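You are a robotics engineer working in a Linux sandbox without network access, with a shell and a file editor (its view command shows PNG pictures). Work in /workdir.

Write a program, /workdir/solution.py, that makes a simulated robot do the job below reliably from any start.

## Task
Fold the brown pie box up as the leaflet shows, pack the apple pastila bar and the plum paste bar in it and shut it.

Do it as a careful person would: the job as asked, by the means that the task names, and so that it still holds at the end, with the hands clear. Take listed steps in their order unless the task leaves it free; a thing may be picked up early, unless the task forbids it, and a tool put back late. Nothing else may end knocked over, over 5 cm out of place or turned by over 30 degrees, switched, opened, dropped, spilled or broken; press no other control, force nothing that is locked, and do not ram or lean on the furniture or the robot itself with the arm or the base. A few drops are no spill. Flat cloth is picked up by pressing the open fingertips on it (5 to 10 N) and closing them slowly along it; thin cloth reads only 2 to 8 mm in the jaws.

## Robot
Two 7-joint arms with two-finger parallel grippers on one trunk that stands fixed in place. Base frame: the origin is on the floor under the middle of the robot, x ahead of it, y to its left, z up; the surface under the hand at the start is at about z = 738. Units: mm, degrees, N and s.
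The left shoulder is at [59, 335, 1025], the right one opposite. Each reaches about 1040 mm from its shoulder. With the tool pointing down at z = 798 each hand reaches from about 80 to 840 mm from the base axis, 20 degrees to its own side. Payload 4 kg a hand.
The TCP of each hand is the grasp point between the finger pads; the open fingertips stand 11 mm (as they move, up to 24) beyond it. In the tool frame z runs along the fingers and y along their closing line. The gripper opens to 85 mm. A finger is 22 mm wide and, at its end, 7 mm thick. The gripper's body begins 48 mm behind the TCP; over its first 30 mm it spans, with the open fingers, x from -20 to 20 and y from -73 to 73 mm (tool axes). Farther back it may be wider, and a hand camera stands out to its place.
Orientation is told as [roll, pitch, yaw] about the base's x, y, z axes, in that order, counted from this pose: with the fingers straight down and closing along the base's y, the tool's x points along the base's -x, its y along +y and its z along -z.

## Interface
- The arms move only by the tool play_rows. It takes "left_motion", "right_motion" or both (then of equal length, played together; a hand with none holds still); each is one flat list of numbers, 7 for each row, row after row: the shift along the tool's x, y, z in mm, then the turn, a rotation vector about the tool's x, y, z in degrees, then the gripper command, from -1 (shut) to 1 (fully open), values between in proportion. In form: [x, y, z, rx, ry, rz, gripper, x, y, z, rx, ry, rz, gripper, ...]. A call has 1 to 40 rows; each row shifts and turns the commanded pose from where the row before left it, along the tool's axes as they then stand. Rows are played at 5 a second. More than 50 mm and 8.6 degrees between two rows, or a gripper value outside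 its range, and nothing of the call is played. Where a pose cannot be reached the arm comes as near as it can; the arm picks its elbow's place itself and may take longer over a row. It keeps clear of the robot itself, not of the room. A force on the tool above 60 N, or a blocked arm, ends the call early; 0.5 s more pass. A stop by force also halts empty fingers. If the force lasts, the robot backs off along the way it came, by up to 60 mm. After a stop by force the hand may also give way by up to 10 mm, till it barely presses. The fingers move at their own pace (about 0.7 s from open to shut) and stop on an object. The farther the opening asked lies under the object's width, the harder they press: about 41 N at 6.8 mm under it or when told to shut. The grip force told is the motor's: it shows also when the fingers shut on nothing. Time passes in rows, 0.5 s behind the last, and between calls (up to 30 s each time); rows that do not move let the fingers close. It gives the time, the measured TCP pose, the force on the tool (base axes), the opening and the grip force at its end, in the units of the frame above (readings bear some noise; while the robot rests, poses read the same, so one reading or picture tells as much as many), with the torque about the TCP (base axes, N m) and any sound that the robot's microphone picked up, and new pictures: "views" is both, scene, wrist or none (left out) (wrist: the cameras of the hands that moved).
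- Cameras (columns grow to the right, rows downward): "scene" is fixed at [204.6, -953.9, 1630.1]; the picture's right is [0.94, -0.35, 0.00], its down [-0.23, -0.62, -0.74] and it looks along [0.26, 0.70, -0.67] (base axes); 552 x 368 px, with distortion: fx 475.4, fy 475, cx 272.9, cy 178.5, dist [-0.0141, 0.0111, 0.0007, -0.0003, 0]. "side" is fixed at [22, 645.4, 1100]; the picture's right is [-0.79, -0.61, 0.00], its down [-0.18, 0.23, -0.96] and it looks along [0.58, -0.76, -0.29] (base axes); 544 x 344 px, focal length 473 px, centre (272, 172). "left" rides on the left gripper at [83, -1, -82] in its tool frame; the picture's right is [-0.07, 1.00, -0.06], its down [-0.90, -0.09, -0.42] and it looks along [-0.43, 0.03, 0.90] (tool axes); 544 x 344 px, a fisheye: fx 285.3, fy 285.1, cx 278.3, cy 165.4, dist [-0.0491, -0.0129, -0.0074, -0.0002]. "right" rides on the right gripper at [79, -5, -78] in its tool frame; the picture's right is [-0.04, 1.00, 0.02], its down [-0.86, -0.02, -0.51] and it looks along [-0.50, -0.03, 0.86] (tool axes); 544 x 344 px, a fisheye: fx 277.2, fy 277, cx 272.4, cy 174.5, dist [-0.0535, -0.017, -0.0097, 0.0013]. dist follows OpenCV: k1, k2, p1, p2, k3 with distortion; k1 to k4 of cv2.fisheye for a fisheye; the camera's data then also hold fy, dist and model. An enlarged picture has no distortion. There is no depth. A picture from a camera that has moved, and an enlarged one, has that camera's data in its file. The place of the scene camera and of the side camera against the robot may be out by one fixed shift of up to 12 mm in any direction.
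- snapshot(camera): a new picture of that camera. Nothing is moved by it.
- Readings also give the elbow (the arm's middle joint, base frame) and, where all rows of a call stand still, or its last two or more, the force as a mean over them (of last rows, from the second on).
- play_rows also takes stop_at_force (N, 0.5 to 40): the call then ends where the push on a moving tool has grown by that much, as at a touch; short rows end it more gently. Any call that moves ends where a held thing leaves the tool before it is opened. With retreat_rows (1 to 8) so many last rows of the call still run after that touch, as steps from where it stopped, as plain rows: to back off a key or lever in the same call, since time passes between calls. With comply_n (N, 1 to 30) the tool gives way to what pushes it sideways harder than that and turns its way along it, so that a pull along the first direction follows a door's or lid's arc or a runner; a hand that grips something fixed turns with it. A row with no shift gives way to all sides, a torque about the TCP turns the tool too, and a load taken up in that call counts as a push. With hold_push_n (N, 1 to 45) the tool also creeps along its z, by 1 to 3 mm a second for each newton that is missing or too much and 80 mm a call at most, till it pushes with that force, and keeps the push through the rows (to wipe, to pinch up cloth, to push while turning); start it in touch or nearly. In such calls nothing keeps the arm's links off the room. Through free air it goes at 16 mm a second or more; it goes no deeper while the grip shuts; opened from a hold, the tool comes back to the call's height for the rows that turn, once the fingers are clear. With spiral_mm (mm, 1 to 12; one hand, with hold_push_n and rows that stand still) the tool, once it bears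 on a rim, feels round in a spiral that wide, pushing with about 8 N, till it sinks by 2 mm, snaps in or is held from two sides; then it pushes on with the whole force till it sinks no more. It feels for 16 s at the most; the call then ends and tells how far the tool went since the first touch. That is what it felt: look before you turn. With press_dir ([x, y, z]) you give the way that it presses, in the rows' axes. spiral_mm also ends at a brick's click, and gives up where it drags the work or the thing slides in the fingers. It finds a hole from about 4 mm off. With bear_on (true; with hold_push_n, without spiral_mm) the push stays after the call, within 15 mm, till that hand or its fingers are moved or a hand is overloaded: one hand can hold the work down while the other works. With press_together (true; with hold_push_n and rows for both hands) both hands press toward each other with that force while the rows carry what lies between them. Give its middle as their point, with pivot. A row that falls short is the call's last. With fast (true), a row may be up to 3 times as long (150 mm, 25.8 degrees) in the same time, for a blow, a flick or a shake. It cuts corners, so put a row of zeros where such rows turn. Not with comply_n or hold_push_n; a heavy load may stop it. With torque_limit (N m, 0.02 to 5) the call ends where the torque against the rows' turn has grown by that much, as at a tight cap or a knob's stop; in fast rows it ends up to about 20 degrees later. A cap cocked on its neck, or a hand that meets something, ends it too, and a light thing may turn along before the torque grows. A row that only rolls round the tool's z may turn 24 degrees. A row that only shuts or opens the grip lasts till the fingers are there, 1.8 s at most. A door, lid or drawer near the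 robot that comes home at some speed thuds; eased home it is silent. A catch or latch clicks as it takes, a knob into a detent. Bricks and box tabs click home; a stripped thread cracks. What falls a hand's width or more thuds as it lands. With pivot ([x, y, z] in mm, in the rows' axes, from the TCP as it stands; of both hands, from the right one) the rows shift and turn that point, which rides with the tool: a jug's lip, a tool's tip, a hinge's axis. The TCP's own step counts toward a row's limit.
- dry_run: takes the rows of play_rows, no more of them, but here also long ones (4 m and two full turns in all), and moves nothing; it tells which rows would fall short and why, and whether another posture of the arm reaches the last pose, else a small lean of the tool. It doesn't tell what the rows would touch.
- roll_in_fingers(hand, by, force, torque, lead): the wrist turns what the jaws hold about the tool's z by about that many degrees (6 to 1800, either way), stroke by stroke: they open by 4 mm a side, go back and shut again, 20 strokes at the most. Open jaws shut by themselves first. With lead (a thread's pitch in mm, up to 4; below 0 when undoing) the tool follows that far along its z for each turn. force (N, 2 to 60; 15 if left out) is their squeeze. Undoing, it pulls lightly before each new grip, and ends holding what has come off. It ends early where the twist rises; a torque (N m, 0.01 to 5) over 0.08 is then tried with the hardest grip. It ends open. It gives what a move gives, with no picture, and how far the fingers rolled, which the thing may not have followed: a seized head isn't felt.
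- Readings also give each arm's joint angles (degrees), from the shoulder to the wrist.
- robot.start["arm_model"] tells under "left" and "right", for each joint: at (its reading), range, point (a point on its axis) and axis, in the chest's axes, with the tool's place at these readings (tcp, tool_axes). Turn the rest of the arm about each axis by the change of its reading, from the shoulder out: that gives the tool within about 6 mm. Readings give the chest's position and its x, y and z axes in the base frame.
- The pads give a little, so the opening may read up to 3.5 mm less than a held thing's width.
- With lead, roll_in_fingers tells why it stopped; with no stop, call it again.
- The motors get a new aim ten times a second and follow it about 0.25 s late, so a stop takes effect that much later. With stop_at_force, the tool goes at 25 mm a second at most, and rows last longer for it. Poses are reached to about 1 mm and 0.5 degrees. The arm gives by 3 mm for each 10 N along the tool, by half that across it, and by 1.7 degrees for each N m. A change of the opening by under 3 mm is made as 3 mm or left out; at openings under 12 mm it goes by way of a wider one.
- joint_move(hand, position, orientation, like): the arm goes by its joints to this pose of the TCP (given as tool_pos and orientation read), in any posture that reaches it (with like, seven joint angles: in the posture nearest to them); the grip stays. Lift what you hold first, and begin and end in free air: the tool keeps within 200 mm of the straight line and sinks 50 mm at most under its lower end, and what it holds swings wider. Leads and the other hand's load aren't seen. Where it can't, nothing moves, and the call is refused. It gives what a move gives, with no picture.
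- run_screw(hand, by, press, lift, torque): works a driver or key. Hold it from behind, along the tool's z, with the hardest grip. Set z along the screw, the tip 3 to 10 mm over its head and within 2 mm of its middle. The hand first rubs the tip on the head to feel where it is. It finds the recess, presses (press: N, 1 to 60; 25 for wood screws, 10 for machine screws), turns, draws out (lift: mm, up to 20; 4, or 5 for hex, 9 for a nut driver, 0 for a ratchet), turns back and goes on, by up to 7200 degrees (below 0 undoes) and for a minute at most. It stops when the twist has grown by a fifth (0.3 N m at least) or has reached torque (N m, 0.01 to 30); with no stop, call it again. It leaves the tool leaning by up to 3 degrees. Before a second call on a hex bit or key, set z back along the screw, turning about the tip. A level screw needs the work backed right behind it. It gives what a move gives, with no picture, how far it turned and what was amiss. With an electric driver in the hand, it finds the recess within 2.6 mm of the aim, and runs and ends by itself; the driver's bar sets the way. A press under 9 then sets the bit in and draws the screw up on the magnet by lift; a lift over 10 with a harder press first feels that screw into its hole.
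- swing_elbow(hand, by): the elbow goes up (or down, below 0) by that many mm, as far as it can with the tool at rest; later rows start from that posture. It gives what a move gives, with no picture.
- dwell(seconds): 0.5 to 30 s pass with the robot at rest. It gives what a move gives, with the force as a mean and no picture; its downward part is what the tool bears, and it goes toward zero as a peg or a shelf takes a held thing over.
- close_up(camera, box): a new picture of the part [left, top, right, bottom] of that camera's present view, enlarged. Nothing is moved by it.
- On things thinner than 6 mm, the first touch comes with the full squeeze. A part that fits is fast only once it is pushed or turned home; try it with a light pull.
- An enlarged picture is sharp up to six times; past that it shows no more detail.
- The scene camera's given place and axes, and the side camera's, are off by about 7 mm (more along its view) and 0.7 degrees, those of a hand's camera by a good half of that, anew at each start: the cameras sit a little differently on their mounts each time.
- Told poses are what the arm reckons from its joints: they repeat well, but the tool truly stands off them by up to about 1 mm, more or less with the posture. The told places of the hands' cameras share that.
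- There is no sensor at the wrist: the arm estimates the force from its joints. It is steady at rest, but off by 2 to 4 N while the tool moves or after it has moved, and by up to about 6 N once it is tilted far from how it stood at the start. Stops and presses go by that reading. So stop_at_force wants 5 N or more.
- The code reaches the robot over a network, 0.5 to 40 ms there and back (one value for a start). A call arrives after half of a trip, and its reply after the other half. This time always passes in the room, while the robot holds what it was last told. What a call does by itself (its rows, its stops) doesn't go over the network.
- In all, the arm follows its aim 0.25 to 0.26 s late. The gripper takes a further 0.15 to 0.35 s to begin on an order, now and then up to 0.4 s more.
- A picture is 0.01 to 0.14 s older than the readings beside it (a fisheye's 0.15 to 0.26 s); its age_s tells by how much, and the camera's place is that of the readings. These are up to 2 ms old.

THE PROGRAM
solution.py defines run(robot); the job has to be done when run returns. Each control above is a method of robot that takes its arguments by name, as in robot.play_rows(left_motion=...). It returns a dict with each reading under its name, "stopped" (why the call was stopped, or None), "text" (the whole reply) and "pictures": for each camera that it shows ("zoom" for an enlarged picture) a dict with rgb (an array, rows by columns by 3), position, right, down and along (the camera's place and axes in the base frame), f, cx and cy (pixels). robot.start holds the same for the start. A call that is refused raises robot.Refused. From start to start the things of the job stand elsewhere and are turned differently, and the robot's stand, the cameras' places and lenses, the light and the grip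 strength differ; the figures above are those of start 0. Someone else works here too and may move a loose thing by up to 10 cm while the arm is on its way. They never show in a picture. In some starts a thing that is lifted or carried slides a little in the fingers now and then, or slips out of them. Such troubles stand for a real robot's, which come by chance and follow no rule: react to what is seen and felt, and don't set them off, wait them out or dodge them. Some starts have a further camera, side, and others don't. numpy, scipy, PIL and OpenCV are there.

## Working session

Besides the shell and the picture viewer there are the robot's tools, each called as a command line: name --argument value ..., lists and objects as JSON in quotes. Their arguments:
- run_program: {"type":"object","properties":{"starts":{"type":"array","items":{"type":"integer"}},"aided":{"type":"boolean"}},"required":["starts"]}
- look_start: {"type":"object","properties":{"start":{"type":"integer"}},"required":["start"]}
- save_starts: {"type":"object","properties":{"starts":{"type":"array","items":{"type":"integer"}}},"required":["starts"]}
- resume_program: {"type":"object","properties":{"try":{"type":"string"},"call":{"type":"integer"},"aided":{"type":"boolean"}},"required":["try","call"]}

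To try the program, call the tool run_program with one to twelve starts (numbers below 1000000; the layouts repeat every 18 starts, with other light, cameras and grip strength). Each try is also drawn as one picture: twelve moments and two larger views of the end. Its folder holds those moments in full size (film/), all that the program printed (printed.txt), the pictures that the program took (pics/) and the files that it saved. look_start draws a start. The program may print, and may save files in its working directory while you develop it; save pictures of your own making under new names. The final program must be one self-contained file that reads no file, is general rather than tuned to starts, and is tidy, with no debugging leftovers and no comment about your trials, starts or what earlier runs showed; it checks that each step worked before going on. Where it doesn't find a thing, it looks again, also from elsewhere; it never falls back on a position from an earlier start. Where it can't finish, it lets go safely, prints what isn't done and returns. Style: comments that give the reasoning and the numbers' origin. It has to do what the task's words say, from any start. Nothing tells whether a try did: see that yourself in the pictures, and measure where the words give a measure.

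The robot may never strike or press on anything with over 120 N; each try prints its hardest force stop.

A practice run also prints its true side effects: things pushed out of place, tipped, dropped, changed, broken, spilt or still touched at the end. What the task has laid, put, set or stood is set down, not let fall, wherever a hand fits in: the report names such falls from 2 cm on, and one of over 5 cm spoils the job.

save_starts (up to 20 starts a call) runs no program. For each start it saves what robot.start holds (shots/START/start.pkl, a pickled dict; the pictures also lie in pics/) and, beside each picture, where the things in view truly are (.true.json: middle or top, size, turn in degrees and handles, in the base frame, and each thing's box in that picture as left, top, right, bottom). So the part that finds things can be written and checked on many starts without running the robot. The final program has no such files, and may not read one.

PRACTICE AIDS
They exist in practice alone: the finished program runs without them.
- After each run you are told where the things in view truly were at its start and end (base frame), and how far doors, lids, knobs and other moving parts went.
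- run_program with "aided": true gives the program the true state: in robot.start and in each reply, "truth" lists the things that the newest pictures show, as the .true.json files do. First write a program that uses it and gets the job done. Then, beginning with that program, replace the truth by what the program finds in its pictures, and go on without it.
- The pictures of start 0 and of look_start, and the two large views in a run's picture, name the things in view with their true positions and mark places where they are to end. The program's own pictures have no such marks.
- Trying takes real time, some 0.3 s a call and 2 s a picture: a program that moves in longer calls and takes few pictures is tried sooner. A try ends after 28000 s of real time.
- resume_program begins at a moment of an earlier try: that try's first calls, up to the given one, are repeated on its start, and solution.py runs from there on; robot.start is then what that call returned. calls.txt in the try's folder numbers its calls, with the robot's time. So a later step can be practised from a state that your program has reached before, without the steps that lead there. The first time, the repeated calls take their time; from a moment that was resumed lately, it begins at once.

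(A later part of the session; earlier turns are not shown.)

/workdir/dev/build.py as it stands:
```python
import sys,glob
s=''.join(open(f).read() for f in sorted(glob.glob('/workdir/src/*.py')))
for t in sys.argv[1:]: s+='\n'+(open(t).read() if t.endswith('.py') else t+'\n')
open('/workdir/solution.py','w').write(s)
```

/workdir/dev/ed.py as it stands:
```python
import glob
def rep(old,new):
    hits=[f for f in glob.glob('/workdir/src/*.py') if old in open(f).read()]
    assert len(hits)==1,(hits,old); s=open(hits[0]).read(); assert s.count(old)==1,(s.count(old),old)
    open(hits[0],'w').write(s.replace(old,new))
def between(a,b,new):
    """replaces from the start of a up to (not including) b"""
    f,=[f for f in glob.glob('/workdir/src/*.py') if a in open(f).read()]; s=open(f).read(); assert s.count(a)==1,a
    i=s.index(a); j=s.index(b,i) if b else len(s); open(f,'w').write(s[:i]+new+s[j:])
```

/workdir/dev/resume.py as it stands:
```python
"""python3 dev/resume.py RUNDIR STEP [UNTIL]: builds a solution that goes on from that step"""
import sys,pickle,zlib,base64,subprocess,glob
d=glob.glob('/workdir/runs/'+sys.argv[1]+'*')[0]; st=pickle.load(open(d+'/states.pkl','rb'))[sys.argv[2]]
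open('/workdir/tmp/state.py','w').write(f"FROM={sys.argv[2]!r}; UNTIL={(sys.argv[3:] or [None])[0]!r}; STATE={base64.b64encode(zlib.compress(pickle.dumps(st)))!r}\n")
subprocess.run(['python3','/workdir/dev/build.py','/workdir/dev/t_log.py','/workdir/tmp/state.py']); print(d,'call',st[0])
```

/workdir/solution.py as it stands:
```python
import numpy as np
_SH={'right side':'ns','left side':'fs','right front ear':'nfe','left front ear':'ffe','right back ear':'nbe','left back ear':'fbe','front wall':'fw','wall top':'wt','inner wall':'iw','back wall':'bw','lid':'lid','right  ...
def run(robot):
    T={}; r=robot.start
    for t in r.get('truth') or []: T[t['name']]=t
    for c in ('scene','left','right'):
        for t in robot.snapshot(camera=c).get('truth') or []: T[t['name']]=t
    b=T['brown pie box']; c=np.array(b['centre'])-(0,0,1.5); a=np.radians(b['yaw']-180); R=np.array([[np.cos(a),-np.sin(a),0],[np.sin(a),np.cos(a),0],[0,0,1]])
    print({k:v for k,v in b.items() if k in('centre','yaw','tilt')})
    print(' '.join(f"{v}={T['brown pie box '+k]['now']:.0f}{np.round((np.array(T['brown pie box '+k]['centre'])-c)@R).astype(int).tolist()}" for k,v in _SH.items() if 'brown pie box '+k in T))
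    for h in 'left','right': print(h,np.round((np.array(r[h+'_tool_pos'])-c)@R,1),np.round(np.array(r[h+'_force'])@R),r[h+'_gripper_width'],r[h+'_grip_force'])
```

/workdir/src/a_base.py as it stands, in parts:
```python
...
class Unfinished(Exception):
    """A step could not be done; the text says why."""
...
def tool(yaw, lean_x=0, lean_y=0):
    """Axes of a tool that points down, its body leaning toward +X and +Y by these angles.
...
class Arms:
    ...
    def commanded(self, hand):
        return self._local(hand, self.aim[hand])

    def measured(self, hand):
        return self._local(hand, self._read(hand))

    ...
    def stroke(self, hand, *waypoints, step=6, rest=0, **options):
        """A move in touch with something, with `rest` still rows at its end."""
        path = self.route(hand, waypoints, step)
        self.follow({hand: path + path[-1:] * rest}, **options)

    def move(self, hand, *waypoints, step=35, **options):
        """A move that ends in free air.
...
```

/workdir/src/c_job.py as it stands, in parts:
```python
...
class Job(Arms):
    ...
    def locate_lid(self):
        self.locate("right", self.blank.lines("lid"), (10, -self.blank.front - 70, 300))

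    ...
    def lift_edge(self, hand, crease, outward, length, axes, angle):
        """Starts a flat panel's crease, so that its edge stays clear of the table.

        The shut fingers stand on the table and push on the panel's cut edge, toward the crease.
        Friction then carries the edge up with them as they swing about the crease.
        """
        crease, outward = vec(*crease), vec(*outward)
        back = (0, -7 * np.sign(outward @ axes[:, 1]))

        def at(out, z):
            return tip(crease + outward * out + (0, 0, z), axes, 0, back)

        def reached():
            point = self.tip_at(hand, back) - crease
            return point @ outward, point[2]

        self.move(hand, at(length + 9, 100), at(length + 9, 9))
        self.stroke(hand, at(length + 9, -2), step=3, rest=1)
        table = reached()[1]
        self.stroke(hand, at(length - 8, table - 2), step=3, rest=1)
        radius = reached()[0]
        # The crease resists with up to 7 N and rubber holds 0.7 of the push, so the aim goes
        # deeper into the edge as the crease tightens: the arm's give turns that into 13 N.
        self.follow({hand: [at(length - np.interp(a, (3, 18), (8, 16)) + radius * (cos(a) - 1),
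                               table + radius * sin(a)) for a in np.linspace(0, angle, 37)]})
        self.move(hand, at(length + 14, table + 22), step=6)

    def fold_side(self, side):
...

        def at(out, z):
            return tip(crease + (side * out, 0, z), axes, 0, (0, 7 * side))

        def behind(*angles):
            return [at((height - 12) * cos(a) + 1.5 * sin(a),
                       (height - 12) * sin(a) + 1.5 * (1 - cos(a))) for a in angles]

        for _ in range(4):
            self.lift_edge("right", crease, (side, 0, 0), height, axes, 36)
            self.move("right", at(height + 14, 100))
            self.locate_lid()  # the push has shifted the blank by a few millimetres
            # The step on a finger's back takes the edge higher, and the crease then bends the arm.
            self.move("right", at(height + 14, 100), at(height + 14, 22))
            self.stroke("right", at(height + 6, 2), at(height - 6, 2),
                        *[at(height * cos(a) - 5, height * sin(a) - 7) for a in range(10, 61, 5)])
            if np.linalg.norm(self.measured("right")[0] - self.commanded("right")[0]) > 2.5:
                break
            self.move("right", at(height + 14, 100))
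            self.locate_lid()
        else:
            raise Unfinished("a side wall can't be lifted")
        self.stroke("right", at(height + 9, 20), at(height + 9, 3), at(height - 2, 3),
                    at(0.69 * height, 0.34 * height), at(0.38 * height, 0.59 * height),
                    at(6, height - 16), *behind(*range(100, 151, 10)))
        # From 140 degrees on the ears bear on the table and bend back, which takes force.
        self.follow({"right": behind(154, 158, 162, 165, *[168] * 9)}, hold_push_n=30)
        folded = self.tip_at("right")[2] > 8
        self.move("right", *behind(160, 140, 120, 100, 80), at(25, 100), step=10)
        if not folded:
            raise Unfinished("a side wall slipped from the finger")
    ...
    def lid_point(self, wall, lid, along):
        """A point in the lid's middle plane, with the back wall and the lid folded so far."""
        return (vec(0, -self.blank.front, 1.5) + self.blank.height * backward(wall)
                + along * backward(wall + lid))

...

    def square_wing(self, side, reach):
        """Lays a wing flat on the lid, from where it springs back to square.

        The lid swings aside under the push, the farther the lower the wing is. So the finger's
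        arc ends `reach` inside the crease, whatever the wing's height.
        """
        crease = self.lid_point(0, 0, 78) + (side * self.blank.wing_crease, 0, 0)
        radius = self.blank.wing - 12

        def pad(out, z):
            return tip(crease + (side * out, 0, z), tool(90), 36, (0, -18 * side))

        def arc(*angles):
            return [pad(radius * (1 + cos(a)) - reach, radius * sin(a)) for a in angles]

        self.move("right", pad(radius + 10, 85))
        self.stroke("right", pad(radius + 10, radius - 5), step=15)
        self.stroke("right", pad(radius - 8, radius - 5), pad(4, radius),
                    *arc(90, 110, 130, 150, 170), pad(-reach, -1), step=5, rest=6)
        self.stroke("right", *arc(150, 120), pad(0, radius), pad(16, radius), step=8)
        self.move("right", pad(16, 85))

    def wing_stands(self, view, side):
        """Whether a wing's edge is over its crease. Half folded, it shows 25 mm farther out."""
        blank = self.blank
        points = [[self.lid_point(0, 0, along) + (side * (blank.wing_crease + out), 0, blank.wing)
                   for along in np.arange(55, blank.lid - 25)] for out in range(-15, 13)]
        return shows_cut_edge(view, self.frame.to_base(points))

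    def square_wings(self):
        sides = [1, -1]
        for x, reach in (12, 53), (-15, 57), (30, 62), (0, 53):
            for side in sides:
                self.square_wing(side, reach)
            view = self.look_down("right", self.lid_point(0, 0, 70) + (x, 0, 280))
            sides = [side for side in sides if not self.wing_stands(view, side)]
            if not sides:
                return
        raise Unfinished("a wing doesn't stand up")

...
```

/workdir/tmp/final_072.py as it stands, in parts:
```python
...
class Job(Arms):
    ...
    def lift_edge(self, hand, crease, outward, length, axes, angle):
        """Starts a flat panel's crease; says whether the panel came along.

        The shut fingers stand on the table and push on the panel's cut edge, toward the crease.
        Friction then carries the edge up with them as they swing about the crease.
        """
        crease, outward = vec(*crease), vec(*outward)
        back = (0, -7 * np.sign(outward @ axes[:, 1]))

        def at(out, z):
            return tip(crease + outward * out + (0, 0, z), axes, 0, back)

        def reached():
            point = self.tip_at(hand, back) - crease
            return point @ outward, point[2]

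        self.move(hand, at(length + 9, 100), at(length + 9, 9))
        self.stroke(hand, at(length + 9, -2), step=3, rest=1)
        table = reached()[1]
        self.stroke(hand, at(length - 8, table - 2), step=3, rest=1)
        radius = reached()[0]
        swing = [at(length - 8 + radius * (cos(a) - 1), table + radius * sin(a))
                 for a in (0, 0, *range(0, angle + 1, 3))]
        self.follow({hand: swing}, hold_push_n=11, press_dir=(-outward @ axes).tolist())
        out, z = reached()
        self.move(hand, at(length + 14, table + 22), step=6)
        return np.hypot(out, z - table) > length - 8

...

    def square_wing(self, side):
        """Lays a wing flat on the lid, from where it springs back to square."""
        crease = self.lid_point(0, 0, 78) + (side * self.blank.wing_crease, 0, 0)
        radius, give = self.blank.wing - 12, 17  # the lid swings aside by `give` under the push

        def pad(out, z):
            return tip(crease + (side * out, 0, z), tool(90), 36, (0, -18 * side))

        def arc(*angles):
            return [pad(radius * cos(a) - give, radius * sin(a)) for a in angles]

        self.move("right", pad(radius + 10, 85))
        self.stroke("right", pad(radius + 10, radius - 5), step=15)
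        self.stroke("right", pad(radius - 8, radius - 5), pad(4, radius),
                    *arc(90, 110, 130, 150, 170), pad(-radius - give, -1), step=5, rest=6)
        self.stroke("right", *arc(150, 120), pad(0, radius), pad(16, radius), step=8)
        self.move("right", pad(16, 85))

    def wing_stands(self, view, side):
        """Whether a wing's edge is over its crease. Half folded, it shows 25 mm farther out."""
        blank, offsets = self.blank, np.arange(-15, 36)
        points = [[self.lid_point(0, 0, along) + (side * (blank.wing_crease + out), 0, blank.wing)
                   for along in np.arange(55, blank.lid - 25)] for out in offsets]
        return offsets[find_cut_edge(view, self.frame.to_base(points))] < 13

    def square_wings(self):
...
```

```bash
cd /workdir && PYTHONPATH=dev python3 - <<'E'
from ed import *
rep('''"""Starts a flat panel's crease, so that its edge stays clear of the table.''','''"""Starts a flat panel's crease; says whether the panel came along.''')
rep('''np.linspace(0, angle, 37)]})
        self.move(hand, at(length + 14, table + 22), step=6)
''','''np.linspace(0, angle, 80)]})
        held_back = (self.measured(hand)[0] - self.commanded(hand)[0]) @ outward
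        self.move(hand, at(length + 14, table + 22), step=6)
        return held_back > 3
''')
rep('''# deeper into the edge as the crease tightens: the arm's give turns that into 13 N.
''','''# deeper into the edge as the crease tightens: the arm's give turns that into 13 N.
        # The swing is slow, since a crease yields with time.
''')
between('''        for _ in range(4):
            self.lift_edge("right"''','''        self.stroke("right", at(height + 9, 20)''','''        for _ in range(6):
            lifted = self.lift_edge("right", crease, (side, 0, 0), height, axes, 36)
            self.move("right", at(height + 14, 100))
            self.locate_lid()  # the push shifts the blank by a few millimetres
            if lifted:
                break
        else:
            raise Unfinished("a side wall can't be lifted")
        # The edge now stands clear of the table, and the step on a finger's back takes it higher.
        self.move("right", at(height + 14, 100), at(height + 14, 22))
        self.stroke("right", at(height + 6, 2), at(height - 6, 2),
                    *[at(height * cos(a) - 5, height * sin(a) - 7) for a in range(10, 61, 5)])
''')
E
awk 'length>100' src/*.py; python3 dev/build.py dev/t_log.py
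```

```text
(no output)
```

run_program --starts '[109,111]' --aided true

```text
start 109: the program ran to its end; ended at 721 s after 214 calls; force stops 0; side effects: pie box front is still touched; pie box inner is still touched; picture: runs/093_start109/film.png
truly, at the start (base frame, mm): brown pie box middle [605.0, -243.0, 743.0], turned 147.0 degrees; apple pastila bar middle [727.0, 136.0, 762.0], turned -122.0 degrees; brown pie box inside top [604.0, -245.0, 744.0], turned 147.0 degrees; plum paste bar middle [769.0, 92.0, 762.0], turned -124.0 degrees; brown pie box right back ear middle [467.0, -280.0, 743.0], turned to 0.0 degrees (shut 90.0, open 0.0); brown pie box right side middle [526.0, -191.0, 743.0], turned to -0.0 degrees (shut 90.0, open 0.0); brown pie box back wall middle [547.0, -333.0, 743.0], turned to -0.0 degrees (shut 90.0, open 0.0); brown pie box right lid wing middle [418.0, -374.0, 743.0], turned to 0.0 degrees (shut 90.0, open 0.0); brown pie box lid middle [491.0, -418.0, 743.0], turned to 0.0 degrees (shut 90.0, open 0.0); brown pie box right front ear middle [584.0, -103.0, 743.0], turned to -0.0 degrees (shut 90.0, open 0.0); brown pie box left back ear middle [627.0, -385.0, 743.0], turned to 0.0 degrees (shut 90.0, open 0.0); brown pie box left side middle [685.0, -296.0, 743.0], turned to -0.0 degrees (shut 90.0, open 0.0); brown pie box front wall middle [664.0, -154.0, 743.0], turned to -0.0 degrees (shut 90.0, open 0.0); brown pie box left lid wing middle [560.0, -467.0, 743.0], turned to 0.0 degrees (shut 90.0, open 0.0); brown pie box wall top middle [680.0, -131.0, 743.0], turned to -0.0 degrees (shut 90.0, open 0.0); brown pie box lid flap middle [437.0, -499.0, 743.0], turned to 0.0 degrees (shut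 90.0, open 0.0)
truly, at the end (base frame, mm): brown pie box middle [559.0, -128.0, 743.0], turned 173.0 degrees; apple pastila bar middle [727.0, 136.0, 762.0], turned -122.0 degrees; brown pie box inside top [559.0, -130.0, 745.0], turned 173.0 degrees; plum paste bar middle [769.0, 92.0, 762.0], turned -124.0 degrees; brown pie box right front ear middle [525.0, -45.0, 768.0], turned to 89.6 degrees (shut 90.0, open 0.0); brown pie box wall top middle [569.0, -50.0, 793.0], turned to 93.9 degrees (shut 90.0, open 0.0); brown pie box front wall middle [569.0, -47.0, 768.0], turned to 89.5 degrees (shut 90.0, open 0.0); brown pie box inner wall middle [568.0, -53.0, 768.0], turned to 86.6 degrees (shut 90.0, open 0.0); brown pie box left front ear middle [612.0, -55.0, 768.0], turned to 89.6 degrees (shut 90.0, open 0.0); brown pie box right side middle [489.0, -120.0, 768.0], turned to 89.8 degrees (shut 90.0, open 0.0); brown pie box left side middle [629.0, -137.0, 768.0], turned to 89.8 degrees (shut 90.0, open 0.0); brown pie box right lid wing middle [458.0, -327.0, 772.0], turned to 55.4 degrees (shut 90.0, open 0.0); brown pie box right back ear middle [507.0, -203.0, 768.0], turned to 87.1 degrees (shut 90.0, open 0.0); brown pie box lid middle [534.0, -335.0, 756.0], turned to -1.0 degrees (shut 90.0, open 0.0); brown pie box lid flap middle [523.0, -421.0, 781.0], turned to 53.7 degrees (shut 90.0, open 0.0); brown pie box left back ear middle [592.0, -213.0, 768.0], turned to 87.0 degrees (shut 90.0, open 0.0)
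truly, parts that move: brown pie box right back ear turns from 90 (shut) to 0 (open) degrees: 0 at the start, -78.9 to 150.1 on the way, 87.1 at the end; brown pie box right side turns from 90 (shut) to 0 (open) degrees: -0 at the start, -0 to 161.4 on the way, 89.8 at the end; brown pie box back wall turns from 90 (shut) to 0 (open) degrees: -0 at the start, -3.5 to 84.7 on the way, 6.7 at the end; brown pie box right lid wing turns from 90 (shut) to 0 (open) degrees: 0 at the start, -0.7 to 89.5 on the way, 55.4 at the end; brown pie box lid turns from 90 (shut) to 0 (open) degrees: 0 at the start, -2.2 to 9.6 on the way, -1 at the end; brown pie box right front ear turns from 90 (shut) to 0 (open) degrees: -0 at the start, -78.9 to 149.7 on the way, 89.6 at the end; brown pie box left back ear turns from 90 (shut) to 0 (open) degrees: 0 at the start, -77 to 150.1 on the way, 87 at the end; brown pie box left side turns from 90 (shut) to 0 (open) degrees: -0 at the start, -0 to 160.7 on the way, 89.8 at the end
WLH[142 165 50]; @[577 -236 -13]; ns88 fs86 nfe-39 ffe-36 nbe-39 fbe-36; nfe87 ffe87 nbe87 fbe87; fw30 wt29 iw5; fs89 fw90 wt71 iw109; wt94 iw86; @[557 -128 -7]; bw36 nw55 fwg56 flap54; FAILED square_wings call 214: a wing doesn't stand up

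start 111: the program ran to its end; ended at 771 s after 242 calls; force stops 0; side effects: none; picture: runs/093_start111/film.png
truly, at the start (base frame, mm): brown pie box middle [613.0, -145.0, 749.0], turned 173.0 degrees; apple pastila bar middle [686.0, 161.0, 768.0], turned 30.0 degrees; brown pie box inside top [612.0, -146.0, 751.0], turned 173.0 degrees; plum paste bar middle [645.0, 226.0, 768.0], turned 55.0 degrees; brown pie box right side middle [510.0, -132.0, 749.0], turned to -0.0 degrees (shut 90.0, open 0.0); brown pie box right back ear middle [498.0, -232.0, 749.0], turned to 0.0 degrees (shut 90.0, open 0.0); brown pie box back wall middle [600.0, -245.0, 749.0], turned to -0.0 degrees (shut 90.0, open 0.0); brown pie box right front ear middle [522.0, -32.0, 749.0], turned to -0.0 degrees (shut 90.0, open 0.0); brown pie box right lid wing middle [496.0, -332.0, 749.0], turned to 0.0 degrees (shut 90.0, open 0.0); brown pie box front wall middle [625.0, -45.0, 749.0], turned to -0.0 degrees (shut 90.0, open 0.0); brown pie box lid middle [589.0, -340.0, 749.0], turned to 0.0 degrees (shut 90.0, open 0.0); brown pie box wall top middle [628.0, -15.0, 749.0], turned to -0.0 degrees (shut 90.0, open 0.0); brown pie box left side middle [716.0, -157.0, 749.0], turned to -0.0 degrees (shut 90.0, open 0.0); brown pie box left back ear middle [703.0, -257.0, 749.0], turned to 0.0 degrees (shut 90.0, open 0.0); brown pie box inner wall middle [632.0, 14.0, 749.0], turned to -0.0 degrees (shut 90.0, open 0.0); brown pie box left lid wing middle [681.0, -354.0, 749.0], turned to 0.0 degrees (shut 90.0, open 0.0)
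truly, at the end (base frame, mm): brown pie box middle [553.0, -111.0, 749.0], turned 169.0 degrees; apple pastila bar middle [560.0, -76.0, 761.0], turned -12.0 degrees; brown pie box inside top [553.0, -113.0, 751.0], turned 169.0 degrees; plum paste bar middle [550.0, -135.0, 761.0], turned -11.0 degrees; orange t-shirt middle [616.0, -623.0, 779.0], its own corners (two of the hem, then the upper outer ends) [[618.0, -702.0, 749.0], [612.0, -630.0, 749.0], [717.0, -578.0, 749.0], [537.0, -675.0, 749.0]], the middle of its top edge [642.0, -541.0, 753.0], 21% lying open; brown pie box back wall middle [538.0, -186.0, 775.0], turned to 87.6 degrees (shut 90.0, open 0.0); brown pie box right back ear middle [492.0, -172.0, 776.0], turned to 89.5 degrees (shut 90.0, open 0.0); sweets board middle [679.0, 206.0, 754.0], turned 131.0 degrees; brown pie box left back ear middle [586.0, -191.0, 776.0], turned to 89.5 degrees (shut 90.0, open 0.0); brown pie box lid middle [551.0, -118.0, 802.0], turned to 92.3 degrees (shut 90.0, open 0.0)
truly, parts that move: brown pie box right side turns from 90 (shut) to 0 (open) degrees: -0 at the start, -0 to 161.4 on the way, 89.7 at the end; brown pie box right back ear turns from 90 (shut) to 0 (open) degrees: 0 at the start, -78.9 to 150.4 on the way, 89.5 at the end; brown pie box back wall turns from 90 (shut) to 0 (open) degrees: -0 at the start, -1.5 to 90.5 on the way, 87.6 at the end; brown pie box right front ear turns from 90 (shut) to 0 (open) degrees: -0 at the start, -78.9 to 149.9 on the way, 89.6 at the end; brown pie box right lid wing turns from 90 (shut) to 0 (open) degrees: 0 at the start, -0.5 to 172 on the way, 94.4 at the end; brown pie box front wall turns from 90 (shut) to 0 (open) degrees: -0 at the start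, -0.6 to 90.5 on the way, 89.5 at the end; brown pie box lid turns from 90 (shut) to 0 (open) degrees: 0 at the start, -1.5 to 92.3 on the way, 92.3 at the end; brown pie box wall top turns from 90 (shut) to 0 (open) degrees: -0 at the start, -0.2 to 94.1 on the way, 89.1 at the end
gap 0.6; WLH[155 150 53]; @[559 -181 -14]; ns87 fs87 nfe-39 ffe-38 nbe-39 fbe-38; nfe87 ffe87 nbe87 fbe87; fw31 wt6 iw34; fw90 wt58 iw121; wt93 iw88; @[552 -117 -11]; bw34 nw56 fwg56 flap54; bw2 nw94 fwg94; wt89 bw41 lid7; bw88 lid92 flap87; DONE
```

```bash
cd /workdir
grep "lift_edge+24" runs/093*/log.txt | cut -d: -f2| cut -c1-130; sed -n '/== roll_inner/,/== crease_lid/p' runs/093_start109/log.txt | cut -c1-130; sed -n '/== square_wings/,$p' runs/093_start109/log.txt | head -14 | cut -c1-130; sed -n '/== square_wings/,$p' runs/093_start109/log.txt | grep "+17" | cut -c1-130
```

```text
37 lift_edge+24 | r p[-120 -25 13] e[-9 -2 -2] F[-14 -2 -1] g0.0/14 | ns=14
38 lift_edge+24 | r p[-112 -25 27] e[-9 -2 -1] F[-14 -2 2] g0.0/14 | ns=33 brown[4 -1 3 2 0]
51 lift_edge+24 | r p[110 -22 16] e[-0 -0 1] F[-1 2 -1] g0.0/18 | fs=2 brown[-4 -0 3 -2 0]
52 lift_edge+24 | r p[103 -22 28] e[-0 0 1] F[-1 1 -0] g0.0/17 |
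59 lift_edge+24 | r p[119 -25 18] e[8 -3 3] F[10 1 -1] g0.0/18 | fs=22 brown[-2 -0 3 -1 0]
60 lift_edge+24 | r p[110 -25 32] e[7 -3 4] F[7 -0 2] g0.0/18 | fs=41
114 lift_edge+24 | l p[2 186 21] e[2 11 0] F[-1 9 3] g0.0/17 | wt=10 iw=11
115 lift_edge+24 | l p[2 173 39] e[2 9 3] F[-3 8 4] g0.0/17 | wt=29 iw=17 brown[0 -2 3 -0 0]
31 lift_edge+24 | r p[-129 -32 13] e[-10 -1 -2] F[-14 -2 -0] g0.0/20 | ns=14
32 lift_edge+24 | r p[-121 -32 30] e[-9 -2 0] F[-12 -4 2] g0.0/21 | ns=35 brown[3 2 2 1 0]
45 lift_edge+24 | r p[127 -34 19] e[8 -4 3] F[13 -2 -0] g0.0/20 | fs=21 brown[-3 1 2 -2 0]
46 lift_edge+24 | r p[119 -34 34] e[7 -4 4] F[10 -2 2] g0.0/20 | fs=39
100 lift_edge+24 | l p[1 183 23] e[1 11 1] F[-2 13 3] g0.0/20 | wt=12 iw=12
101 lift_edge+24 | l p[1 168 43] e[1 7 4] F[-3 9 5] g0.0/20 | wt=16 iw=36
== roll_inner_wall
125 roll_inner_wall+16 | l p[-28 212 54] e[0 0 0] F[0 -2 0] g70.0/0 |
126 roll_inner_wall+18 | l p[-27 83 44] e[-1 -1 2] F[1 -1 3] g70.8/2 | nfe=90 ffe=90 fw=85 wt=78 iw=15
127 roll_inner_wall+18 | l p[-29 71 26] e[0 -2 2] F[2 -1 3] g24.8/2 | ns=90 fs=90 fw=89 wt=97 iw=55
128 roll_inner_wall+23 | l p[-29 73 10] e[-0 -0 0] F[2 -3 0] g35.2/1 | iw=61
129 roll_inner_wall+27 | l p[-30 71 9] e[-1 -3 -0] F[1 -4 -1] g24.0/10 | wt=88 iw=75
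130 roll_inner_wall+27 | l p[-30 75 10] e[-1 -3 -0] F[1 -5 0] g16.4/7 | wt=73 iw=98
131 roll_inner_wall+27 | l p[-30 78 10] e[-1 -1 -1] F[1 -3 -2] g9.6/10 | wt=71 iw=109
== lock_tabs
132 lock_tabs+3 | l p[-30 78 10] e[-0 0 0] F[2 -2 -1] g9.6/10 |
133 press+3 | r p[-5 -31 8] e[-5 -1 -1] F[-2 1 3] g0.0/12 | brown[-2 -0 3 1 0]
134 release+4 | r p[-1 -33 98] e[-1 -3 -1] F[-2 2 -1] g0.0/18 |
135 lock_tabs+6 | r p[49 84 65] e[-0 0 -0] F[-1 1 1] g0.0/18 |
136 lock_tabs+9 | l p[-30 78 10] e[-0 0 -0] F[1 -2 2] g9.2/11 |
137 press+3 | r p[50 81 55] e[0 -3 -10] F[-2 -0 33] g0.0/12 | wt=93 iw=88 heard: click, click
138 lock_tabs+11 | l p[-31 78 10] e[-0 -0 -0] F[1 -2 -1] g14.4/0 | wt=95 iw=85 brown[-1 0 5 1 1]
139 press+3 | r p[49 78 51] e[0 -7 -14] F[-0 -1 31] g0.0/12 |
140 press+3 | r p[44 76 51] e[-5 -9 -15] F[-1 2 2] g0.0/18 | brown[-4 2 3 2 0]
141 lock_tabs+19 | l p[-31 78 30] e[-1 -0 0] F[0 -1 -1] g14.4/0 |
142 lock_tabs+20 | l p[-31 79 30] e[0 1 0] F[1 2 -2] g9.6/22 |
143 lock_tabs+21 | r p[41 -45 103] e[-8 -10 -18] F[-2 2 -1] g0.0/18 | brown[-5 -1 3 1 0]
== place_tray
144 place_tray+9 | l p[-73 174 30] e[-0 -0 0] F[1 -2 1] g9.6/22 | brown[-40 99 3 6 0]
145 look_down+2 | r p[-38 -152 188] e[-0 1 -1] F[-2 1 -0] g85.2/0 | brown[-5 -0 3 0 0]
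   fit [ 556.6 -128.2  740.5] -7.4 [] 0.96
   fit [ 556.6 -128.2  740.5] -7.4 [] 0.96
== crease_lid
== square_wings
170 square_wing+15 | r p[88 -211 87] e[-0 -0 0] F[-2 2 -0] g36.0/0 |
171 square_wing+16 | r p[88 -210 27] e[0 1 1] F[-1 2 -1] g36.0/0 | bw=3
172 square_wing+17 | r p[-3 -210 4] e[1 1 3] F[3 1 2] g36.8/2 | bw=1 lid=-0 fwg=89 brown[-15 -4 4 -11 1]
173 square_wing+19 | r p[64 -210 32] e[-0 0 1] F[-2 1 -1] g36.0/0 | bw=12 lid=-2 fwg=62 brown[-1 0 3 -1 0]
174 square_wing+20 | r p[64 -210 87] e[-0 0 1] F[-2 3 -1] g36.0/0 | fwg=56
175 square_wing+15 | r p[-88 -211 86] e[-0 0 -0] F[-1 2 -1] g36.0/0 |
176 square_wing+16 | r p[-88 -211 26] e[0 -0 0] F[-1 2 0] g36.0/0 | bw=10
177 square_wing+17 | r p[5 -210 3] e[0 0 3] F[-7 1 6] g37.2/3 | bw=-2 lid=2 nw=90 brown[17 7 4 10 1]
178 square_wing+19 | r p[-64 -211 32] e[1 -0 1] F[-2 2 -2] g36.0/0 | bw=11 lid=-2 nw=64 brown[2 0 3 0 0]
179 square_wing+20 | r p[-64 -211 87] e[1 -0 1] F[-1 2 -2] g36.0/0 | nw=55
180 look_down+2 | r p[-36 -202 170] e[-0 0 0] F[-2 2 -2] g85.2/0 |
181 square_wing+15 | r p[88 -210 86] e[-0 0 -0] F[-2 2 -0] g36.0/0 |
182 square_wing+16 | r p[89 -211 26] e[0 -0 -0] F[-1 1 -1] g36.0/0 | bw=8
172 square_wing+17 | r p[-3 -210 4] e[1 1 3] F[3 1 2] g36.8/2 | bw=1 lid=-0 fwg=89 brown[-15 -4 4 -11 1]
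177 square_wing+17 | r p[5 -210 3] e[0 0 3] F[-7 1 6] g37.2/3 | bw=-2 lid=2 nw=90 brown[17 7 4 10 1]
183 square_wing+17 | r p[-6 -211 3] e[2 -0 3] F[2 0 3] g37.2/2 | bw=0 lid=-0 fwg=90 brown[-16 -3 4 -12 1]
188 square_wing+17 | r p[9 -210 3] e[0 1 3] F[-5 1 5] g36.8/2 | bw=-3 lid=2 nw=89 brown[17 8 4 11 1]
194 square_wing+17 | r p[-12 -211 4] e[1 -0 3] F[2 -0 5] g37.2/2 | iw=87 bw=1 lid=-0 fwg=89 brown[-18 -3 4 -13 1]
199 square_wing+17 | r p[14 -211 3] e[1 -0 3] F[-5 1 6] g37.2/3 | bw=-4 lid=3 nw=89 brown[18 9 5 12 1]
205 square_wing+17 | r p[-2 -210 4] e[3 1 3] F[2 2 6] g37.2/2 | bw=0 fwg=90 brown[-15 -3 4 -11 0]
210 square_wing+17 | r p[5 -210 3] e[0 0 2] F[-5 1 7] g37.6/3 | bw=-3 lid=2 nw=89 brown[17 7 4 10 1]
```

```bash
cd /workdir
PYTHONPATH=dev python3 - <<'E'
from ed import *
between('    def square_wing(self, side, reach):','    def wing_stands(','''    def square_wing(self, side):
        """Lays a wing flat on the lid, from where it springs back to square."""
        wing = self.blank.wing
        crease = self.lid_point(0, 0, 78) + (side * self.blank.wing_crease, 0, 0)
        radius, give = wing - 12, 13  # the lid swings aside by `give` under the push

        def pad(out, z, opening=30):
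            return tip(crease + (side * out, 0, z), tool(90), opening, (0, -side * opening / 2))

        def arc(*angles):
            return [pad(radius * cos(a) - give, radius * sin(a), min(30, a / 3 - 18))
                    for a in angles]

        # The lid has sprung up. The inner finger presses it down by the top of the half folded
        # wing till the outer one bears on the wing's edge, where it has the most leverage.
        out, z = wing * cos(56) - 10, wing * sin(56) - 12
        self.move("right", pad(out + 30, 115))
        self.stroke("right", *[pad(out + opening, z, opening) for opening in (30, 24, 18, 12)],
                    step=15, rest=2)
        self.stroke("right", pad(4, radius - 2, 12), *arc(90, 110, 130, 150, 170),
                    pad(-radius - give, -1), step=5, rest=6)
        self.stroke("right", *arc(150, 120), pad(0, radius), pad(16, radius), step=8)
        self.move("right", pad(16, 115))

''')
rep('''        for x, reach in (12, 53), (-15, 57), (30, 62), (0, 53):
            for side in sides:
                self.square_wing(side, reach)
''','''        for x in 12, -15, 30, 0:
            for side in sides:
                self.square_wing(side)
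''')
E
python3 dev/resume.py 093_start109 square_wings square_wings
```

```text
/workdir/runs/093_start109 call 169
```

resume_program --try "093_start109" --call 169 --aided true

```text
start 109: the program ran to its end; ended at 725 s after 47 calls; force stops 0; side effects: pie box front is still touched; pie box inner is still touched; picture: runs/094_start109/film.png
truly, at the start (base frame, mm): brown pie box middle [605.0, -243.0, 743.0], turned 147.0 degrees; apple pastila bar middle [727.0, 136.0, 762.0], turned -122.0 degrees; brown pie box inside top [604.0, -245.0, 744.0], turned 147.0 degrees; plum paste bar middle [769.0, 92.0, 762.0], turned -124.0 degrees; brown pie box right back ear middle [467.0, -280.0, 743.0], turned to 0.0 degrees (shut 90.0, open 0.0); brown pie box right side middle [526.0, -191.0, 743.0], turned to -0.0 degrees (shut 90.0, open 0.0); brown pie box back wall middle [547.0, -333.0, 743.0], turned to -0.0 degrees (shut 90.0, open 0.0); brown pie box right lid wing middle [418.0, -374.0, 743.0], turned to 0.0 degrees (shut 90.0, open 0.0); brown pie box lid middle [491.0, -418.0, 743.0], turned to 0.0 degrees (shut 90.0, open 0.0); brown pie box right front ear middle [584.0, -103.0, 743.0], turned to -0.0 degrees (shut 90.0, open 0.0); brown pie box left back ear middle [627.0, -385.0, 743.0], turned to 0.0 degrees (shut 90.0, open 0.0); brown pie box left side middle [685.0, -296.0, 743.0], turned to -0.0 degrees (shut 90.0, open 0.0); brown pie box front wall middle [664.0, -154.0, 743.0], turned to -0.0 degrees (shut 90.0, open 0.0); brown pie box left lid wing middle [560.0, -467.0, 743.0], turned to 0.0 degrees (shut 90.0, open 0.0); brown pie box wall top middle [680.0, -131.0, 743.0], turned to -0.0 degrees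 (shut 90.0, open 0.0); brown pie box lid flap middle [437.0, -499.0, 743.0], turned to 0.0 degrees (shut 90.0, open 0.0)
truly, at the end (base frame, mm): brown pie box middle [560.0, -129.0, 743.0], turned 173.0 degrees; apple pastila bar middle [727.0, 136.0, 762.0], turned -122.0 degrees; brown pie box inside top [560.0, -131.0, 745.0], turned 173.0 degrees; plum paste bar middle [769.0, 92.0, 762.0], turned -124.0 degrees; brown pie box right front ear middle [526.0, -45.0, 768.0], turned to 89.6 degrees (shut 90.0, open 0.0); brown pie box wall top middle [569.0, -51.0, 793.0], turned to 93.8 degrees (shut 90.0, open 0.0); brown pie box front wall middle [570.0, -47.0, 768.0], turned to 89.5 degrees (shut 90.0, open 0.0); brown pie box inner wall middle [569.0, -54.0, 768.0], turned to 86.8 degrees (shut 90.0, open 0.0); brown pie box left front ear middle [612.0, -56.0, 768.0], turned to 89.6 degrees (shut 90.0, open 0.0); brown pie box right side middle [490.0, -121.0, 768.0], turned to 89.8 degrees (shut 90.0, open 0.0); brown pie box left side middle [630.0, -137.0, 768.0], turned to 89.8 degrees (shut 90.0, open 0.0); brown pie box right lid wing middle [459.0, -327.0, 775.0], turned to 55.4 degrees (shut 90.0, open 0.0); brown pie box right back ear middle [508.0, -203.0, 768.0], turned to 87.0 degrees (shut 90.0, open 0.0); brown pie box lid middle [535.0, -335.0, 759.0], turned to -1.4 degrees (shut 90.0, open 0.0); brown pie box lid flap middle [525.0, -421.0, 786.0], turned to 53.7 degrees (shut 90.0, open 0.0); brown pie box left back ear middle [593.0, -214.0, 768.0], turned to 87.0 degrees (shut 90.0, open 0.0)
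truly, parts that move: brown pie box right back ear turns from 90 (shut) to 0 (open) degrees: 0 at the start, -78.9 to 150.1 on the way, 87 at the end; brown pie box right side turns from 90 (shut) to 0 (open) degrees: -0 at the start, -0 to 161.4 on the way, 89.8 at the end; brown pie box back wall turns from 90 (shut) to 0 (open) degrees: -0 at the start, -2.2 to 84.7 on the way, 11.8 at the end; brown pie box right lid wing turns from 90 (shut) to 0 (open) degrees: 0 at the start, -0.7 to 89.6 on the way, 55.4 at the end; brown pie box lid turns from 90 (shut) to 0 (open) degrees: 0 at the start, -2.1 to 9.6 on the way, -1.4 at the end; brown pie box right front ear turns from 90 (shut) to 0 (open) degrees: -0 at the start, -78.9 to 149.7 on the way, 89.6 at the end; brown pie box left back ear turns from 90 (shut) to 0 (open) degrees: 0 at the start, -77 to 150.1 on the way, 87 at the end; brown pie box left side turns from 90 (shut) to 0 (open) degrees: -0 at the start, -0 to 160.7 on the way, 89.8 at the end
FAILED square_wings call 216: a wing doesn't stand up
```

```bash
cd /workdir && head -32 runs/094_*/log.txt | cut -c1-140
```

```text
== square_wings
170 square_wing+16 | r p[95 -211 117] e[1 -0 1] F[-2 2 -1] g30.0/0 | ns=90 fs=90 nfe=90 ffe=90 nbe=87 fbe=87 fw=90 wt=94 iw=86 lid=-2 nw=55 
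171 square_wing+17 | r p[85 -210 24] e[-0 0 -0] F[-1 1 -1] g12.4/1 | bw=3 fwg=54
172 square_wing+19 | r p[10 -210 3] e[1 1 3] F[2 1 3] g30.8/2 | bw=0 lid=-0 fwg=89 brown[-11 -2 4 -9 0]
173 square_wing+21 | r p[67 -210 32] e[-0 0 1] F[-2 1 0] g30.0/0 | bw=12 lid=-2 fwg=62 brown[-1 0 4 -1 0]
174 square_wing+22 | r p[67 -211 117] e[-1 -0 1] F[-1 2 -1] g30.0/0 | fwg=56
175 square_wing+16 | r p[-95 -210 116] e[-0 0 -1] F[-1 1 -0] g30.0/0 |
176 square_wing+17 | r p[-85 -211 24] e[0 -0 -0] F[-3 1 -0] g12.8/1 | bw=3
177 square_wing+19 | r p[-9 -211 3] e[-0 -0 3] F[-5 2 5] g30.4/2 | bw=-1 lid=1 nw=90 brown[14 6 4 8 1]
178 square_wing+21 | r p[-67 -210 32] e[1 0 1] F[-1 2 -0] g30.8/1 | bw=12 lid=-2 nw=64 brown[2 0 3 0 0]
179 square_wing+22 | r p[-67 -211 117] e[1 -0 1] F[-1 3 -1] g30.4/0 | nw=55
180 look_down+2 | r p[-36 -203 170] e[-0 -0 -0] F[-1 2 -2] g85.2/0 |
181 square_wing+16 | r p[95 -210 117] e[-0 1 0] F[-2 1 -1] g30.0/0 |
182 square_wing+17 | r p[86 -211 24] e[0 -0 0] F[-2 1 -0] g11.6/0 | bw=2 fwg=53
183 square_wing+19 | r p[9 -210 3] e[-0 1 3] F[-0 1 4] g31.6/3 | bw=0 lid=-0 fwg=89 brown[-12 -2 3 -9 0]
184 square_wing+21 | r p[13 -210 14] e[-55 0 -17] F[1 2 -2] g30.4/1 | bw=6 lid=-2 stopped in row 3 (right hand): the held thing left the too
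185 square_wing+21 | r p[67 -211 31] e[-0 -0 0] F[-2 1 -0] g29.6/0 | bw=11 fwg=57 brown[-2 -1 4 -2 0]
186 square_wing+22 | r p[67 -210 117] e[-0 0 1] F[-2 2 -1] g29.6/0 |
187 square_wing+16 | r p[-95 -210 116] e[-0 0 0] F[-1 1 0] g29.6/0 |
188 square_wing+17 | r p[-86 -210 24] e[-0 0 0] F[-2 1 -1] g13.2/2 | bw=5 nw=65
189 square_wing+19 | r p[-10 -210 3] e[-1 1 3] F[-5 1 5] g30.4/1 | bw=-2 lid=2 nw=90 brown[14 5 4 8 1]
190 square_wing+21 | r p[-68 -210 32] e[-0 1 1] F[-3 2 -1] g30.8/0 | bw=11 lid=-2 nw=67 brown[1 -1 4 -1 0]
191 square_wing+22 | r p[-68 -210 117] e[0 1 1] F[-1 1 -1] g30.4/0 | nw=55
192 look_down+2 | r p[-63 -202 170] e[0 0 0] F[-1 2 0] g85.2/0 |
193 square_wing+16 | r p[94 -210 115] e[-1 1 -1] F[-2 2 -1] g30.0/0 |
194 square_wing+17 | r p[86 -211 24] e[0 0 -0] F[-2 1 -1] g12.0/0 | bw=1 fwg=45
195 square_wing+19 | r p[11 -211 3] e[2 -0 3] F[2 2 5] g30.4/1 | lid=0 fwg=89 brown[-12 -3 3 -9 0]
196 square_wing+21 | r p[67 -211 31] e[-0 -1 0] F[-2 2 -0] g29.6/0 | bw=11 lid=-2 fwg=57 brown[-2 -1 3 -2 0]
197 square_wing+22 | r p[68 -211 117] e[0 -0 1] F[-2 2 0] g29.6/0 |
198 square_wing+16 | r p[-95 -211 116] e[0 -1 -0] F[-1 1 -0] g29.6/0 |
199 square_wing+17 | r p[-86 -211 24] e[0 -1 -0] F[-1 0 -0] g12.4/3 | bw=4 nw=67
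200 square_wing+19 | r p[-65 -211 29] e[-57 -0 29] F[-3 1 -0] g11.2/0 | nw=79 brown[2 0 3 0 0] stopped in row 5 (right hand): the held thing
```

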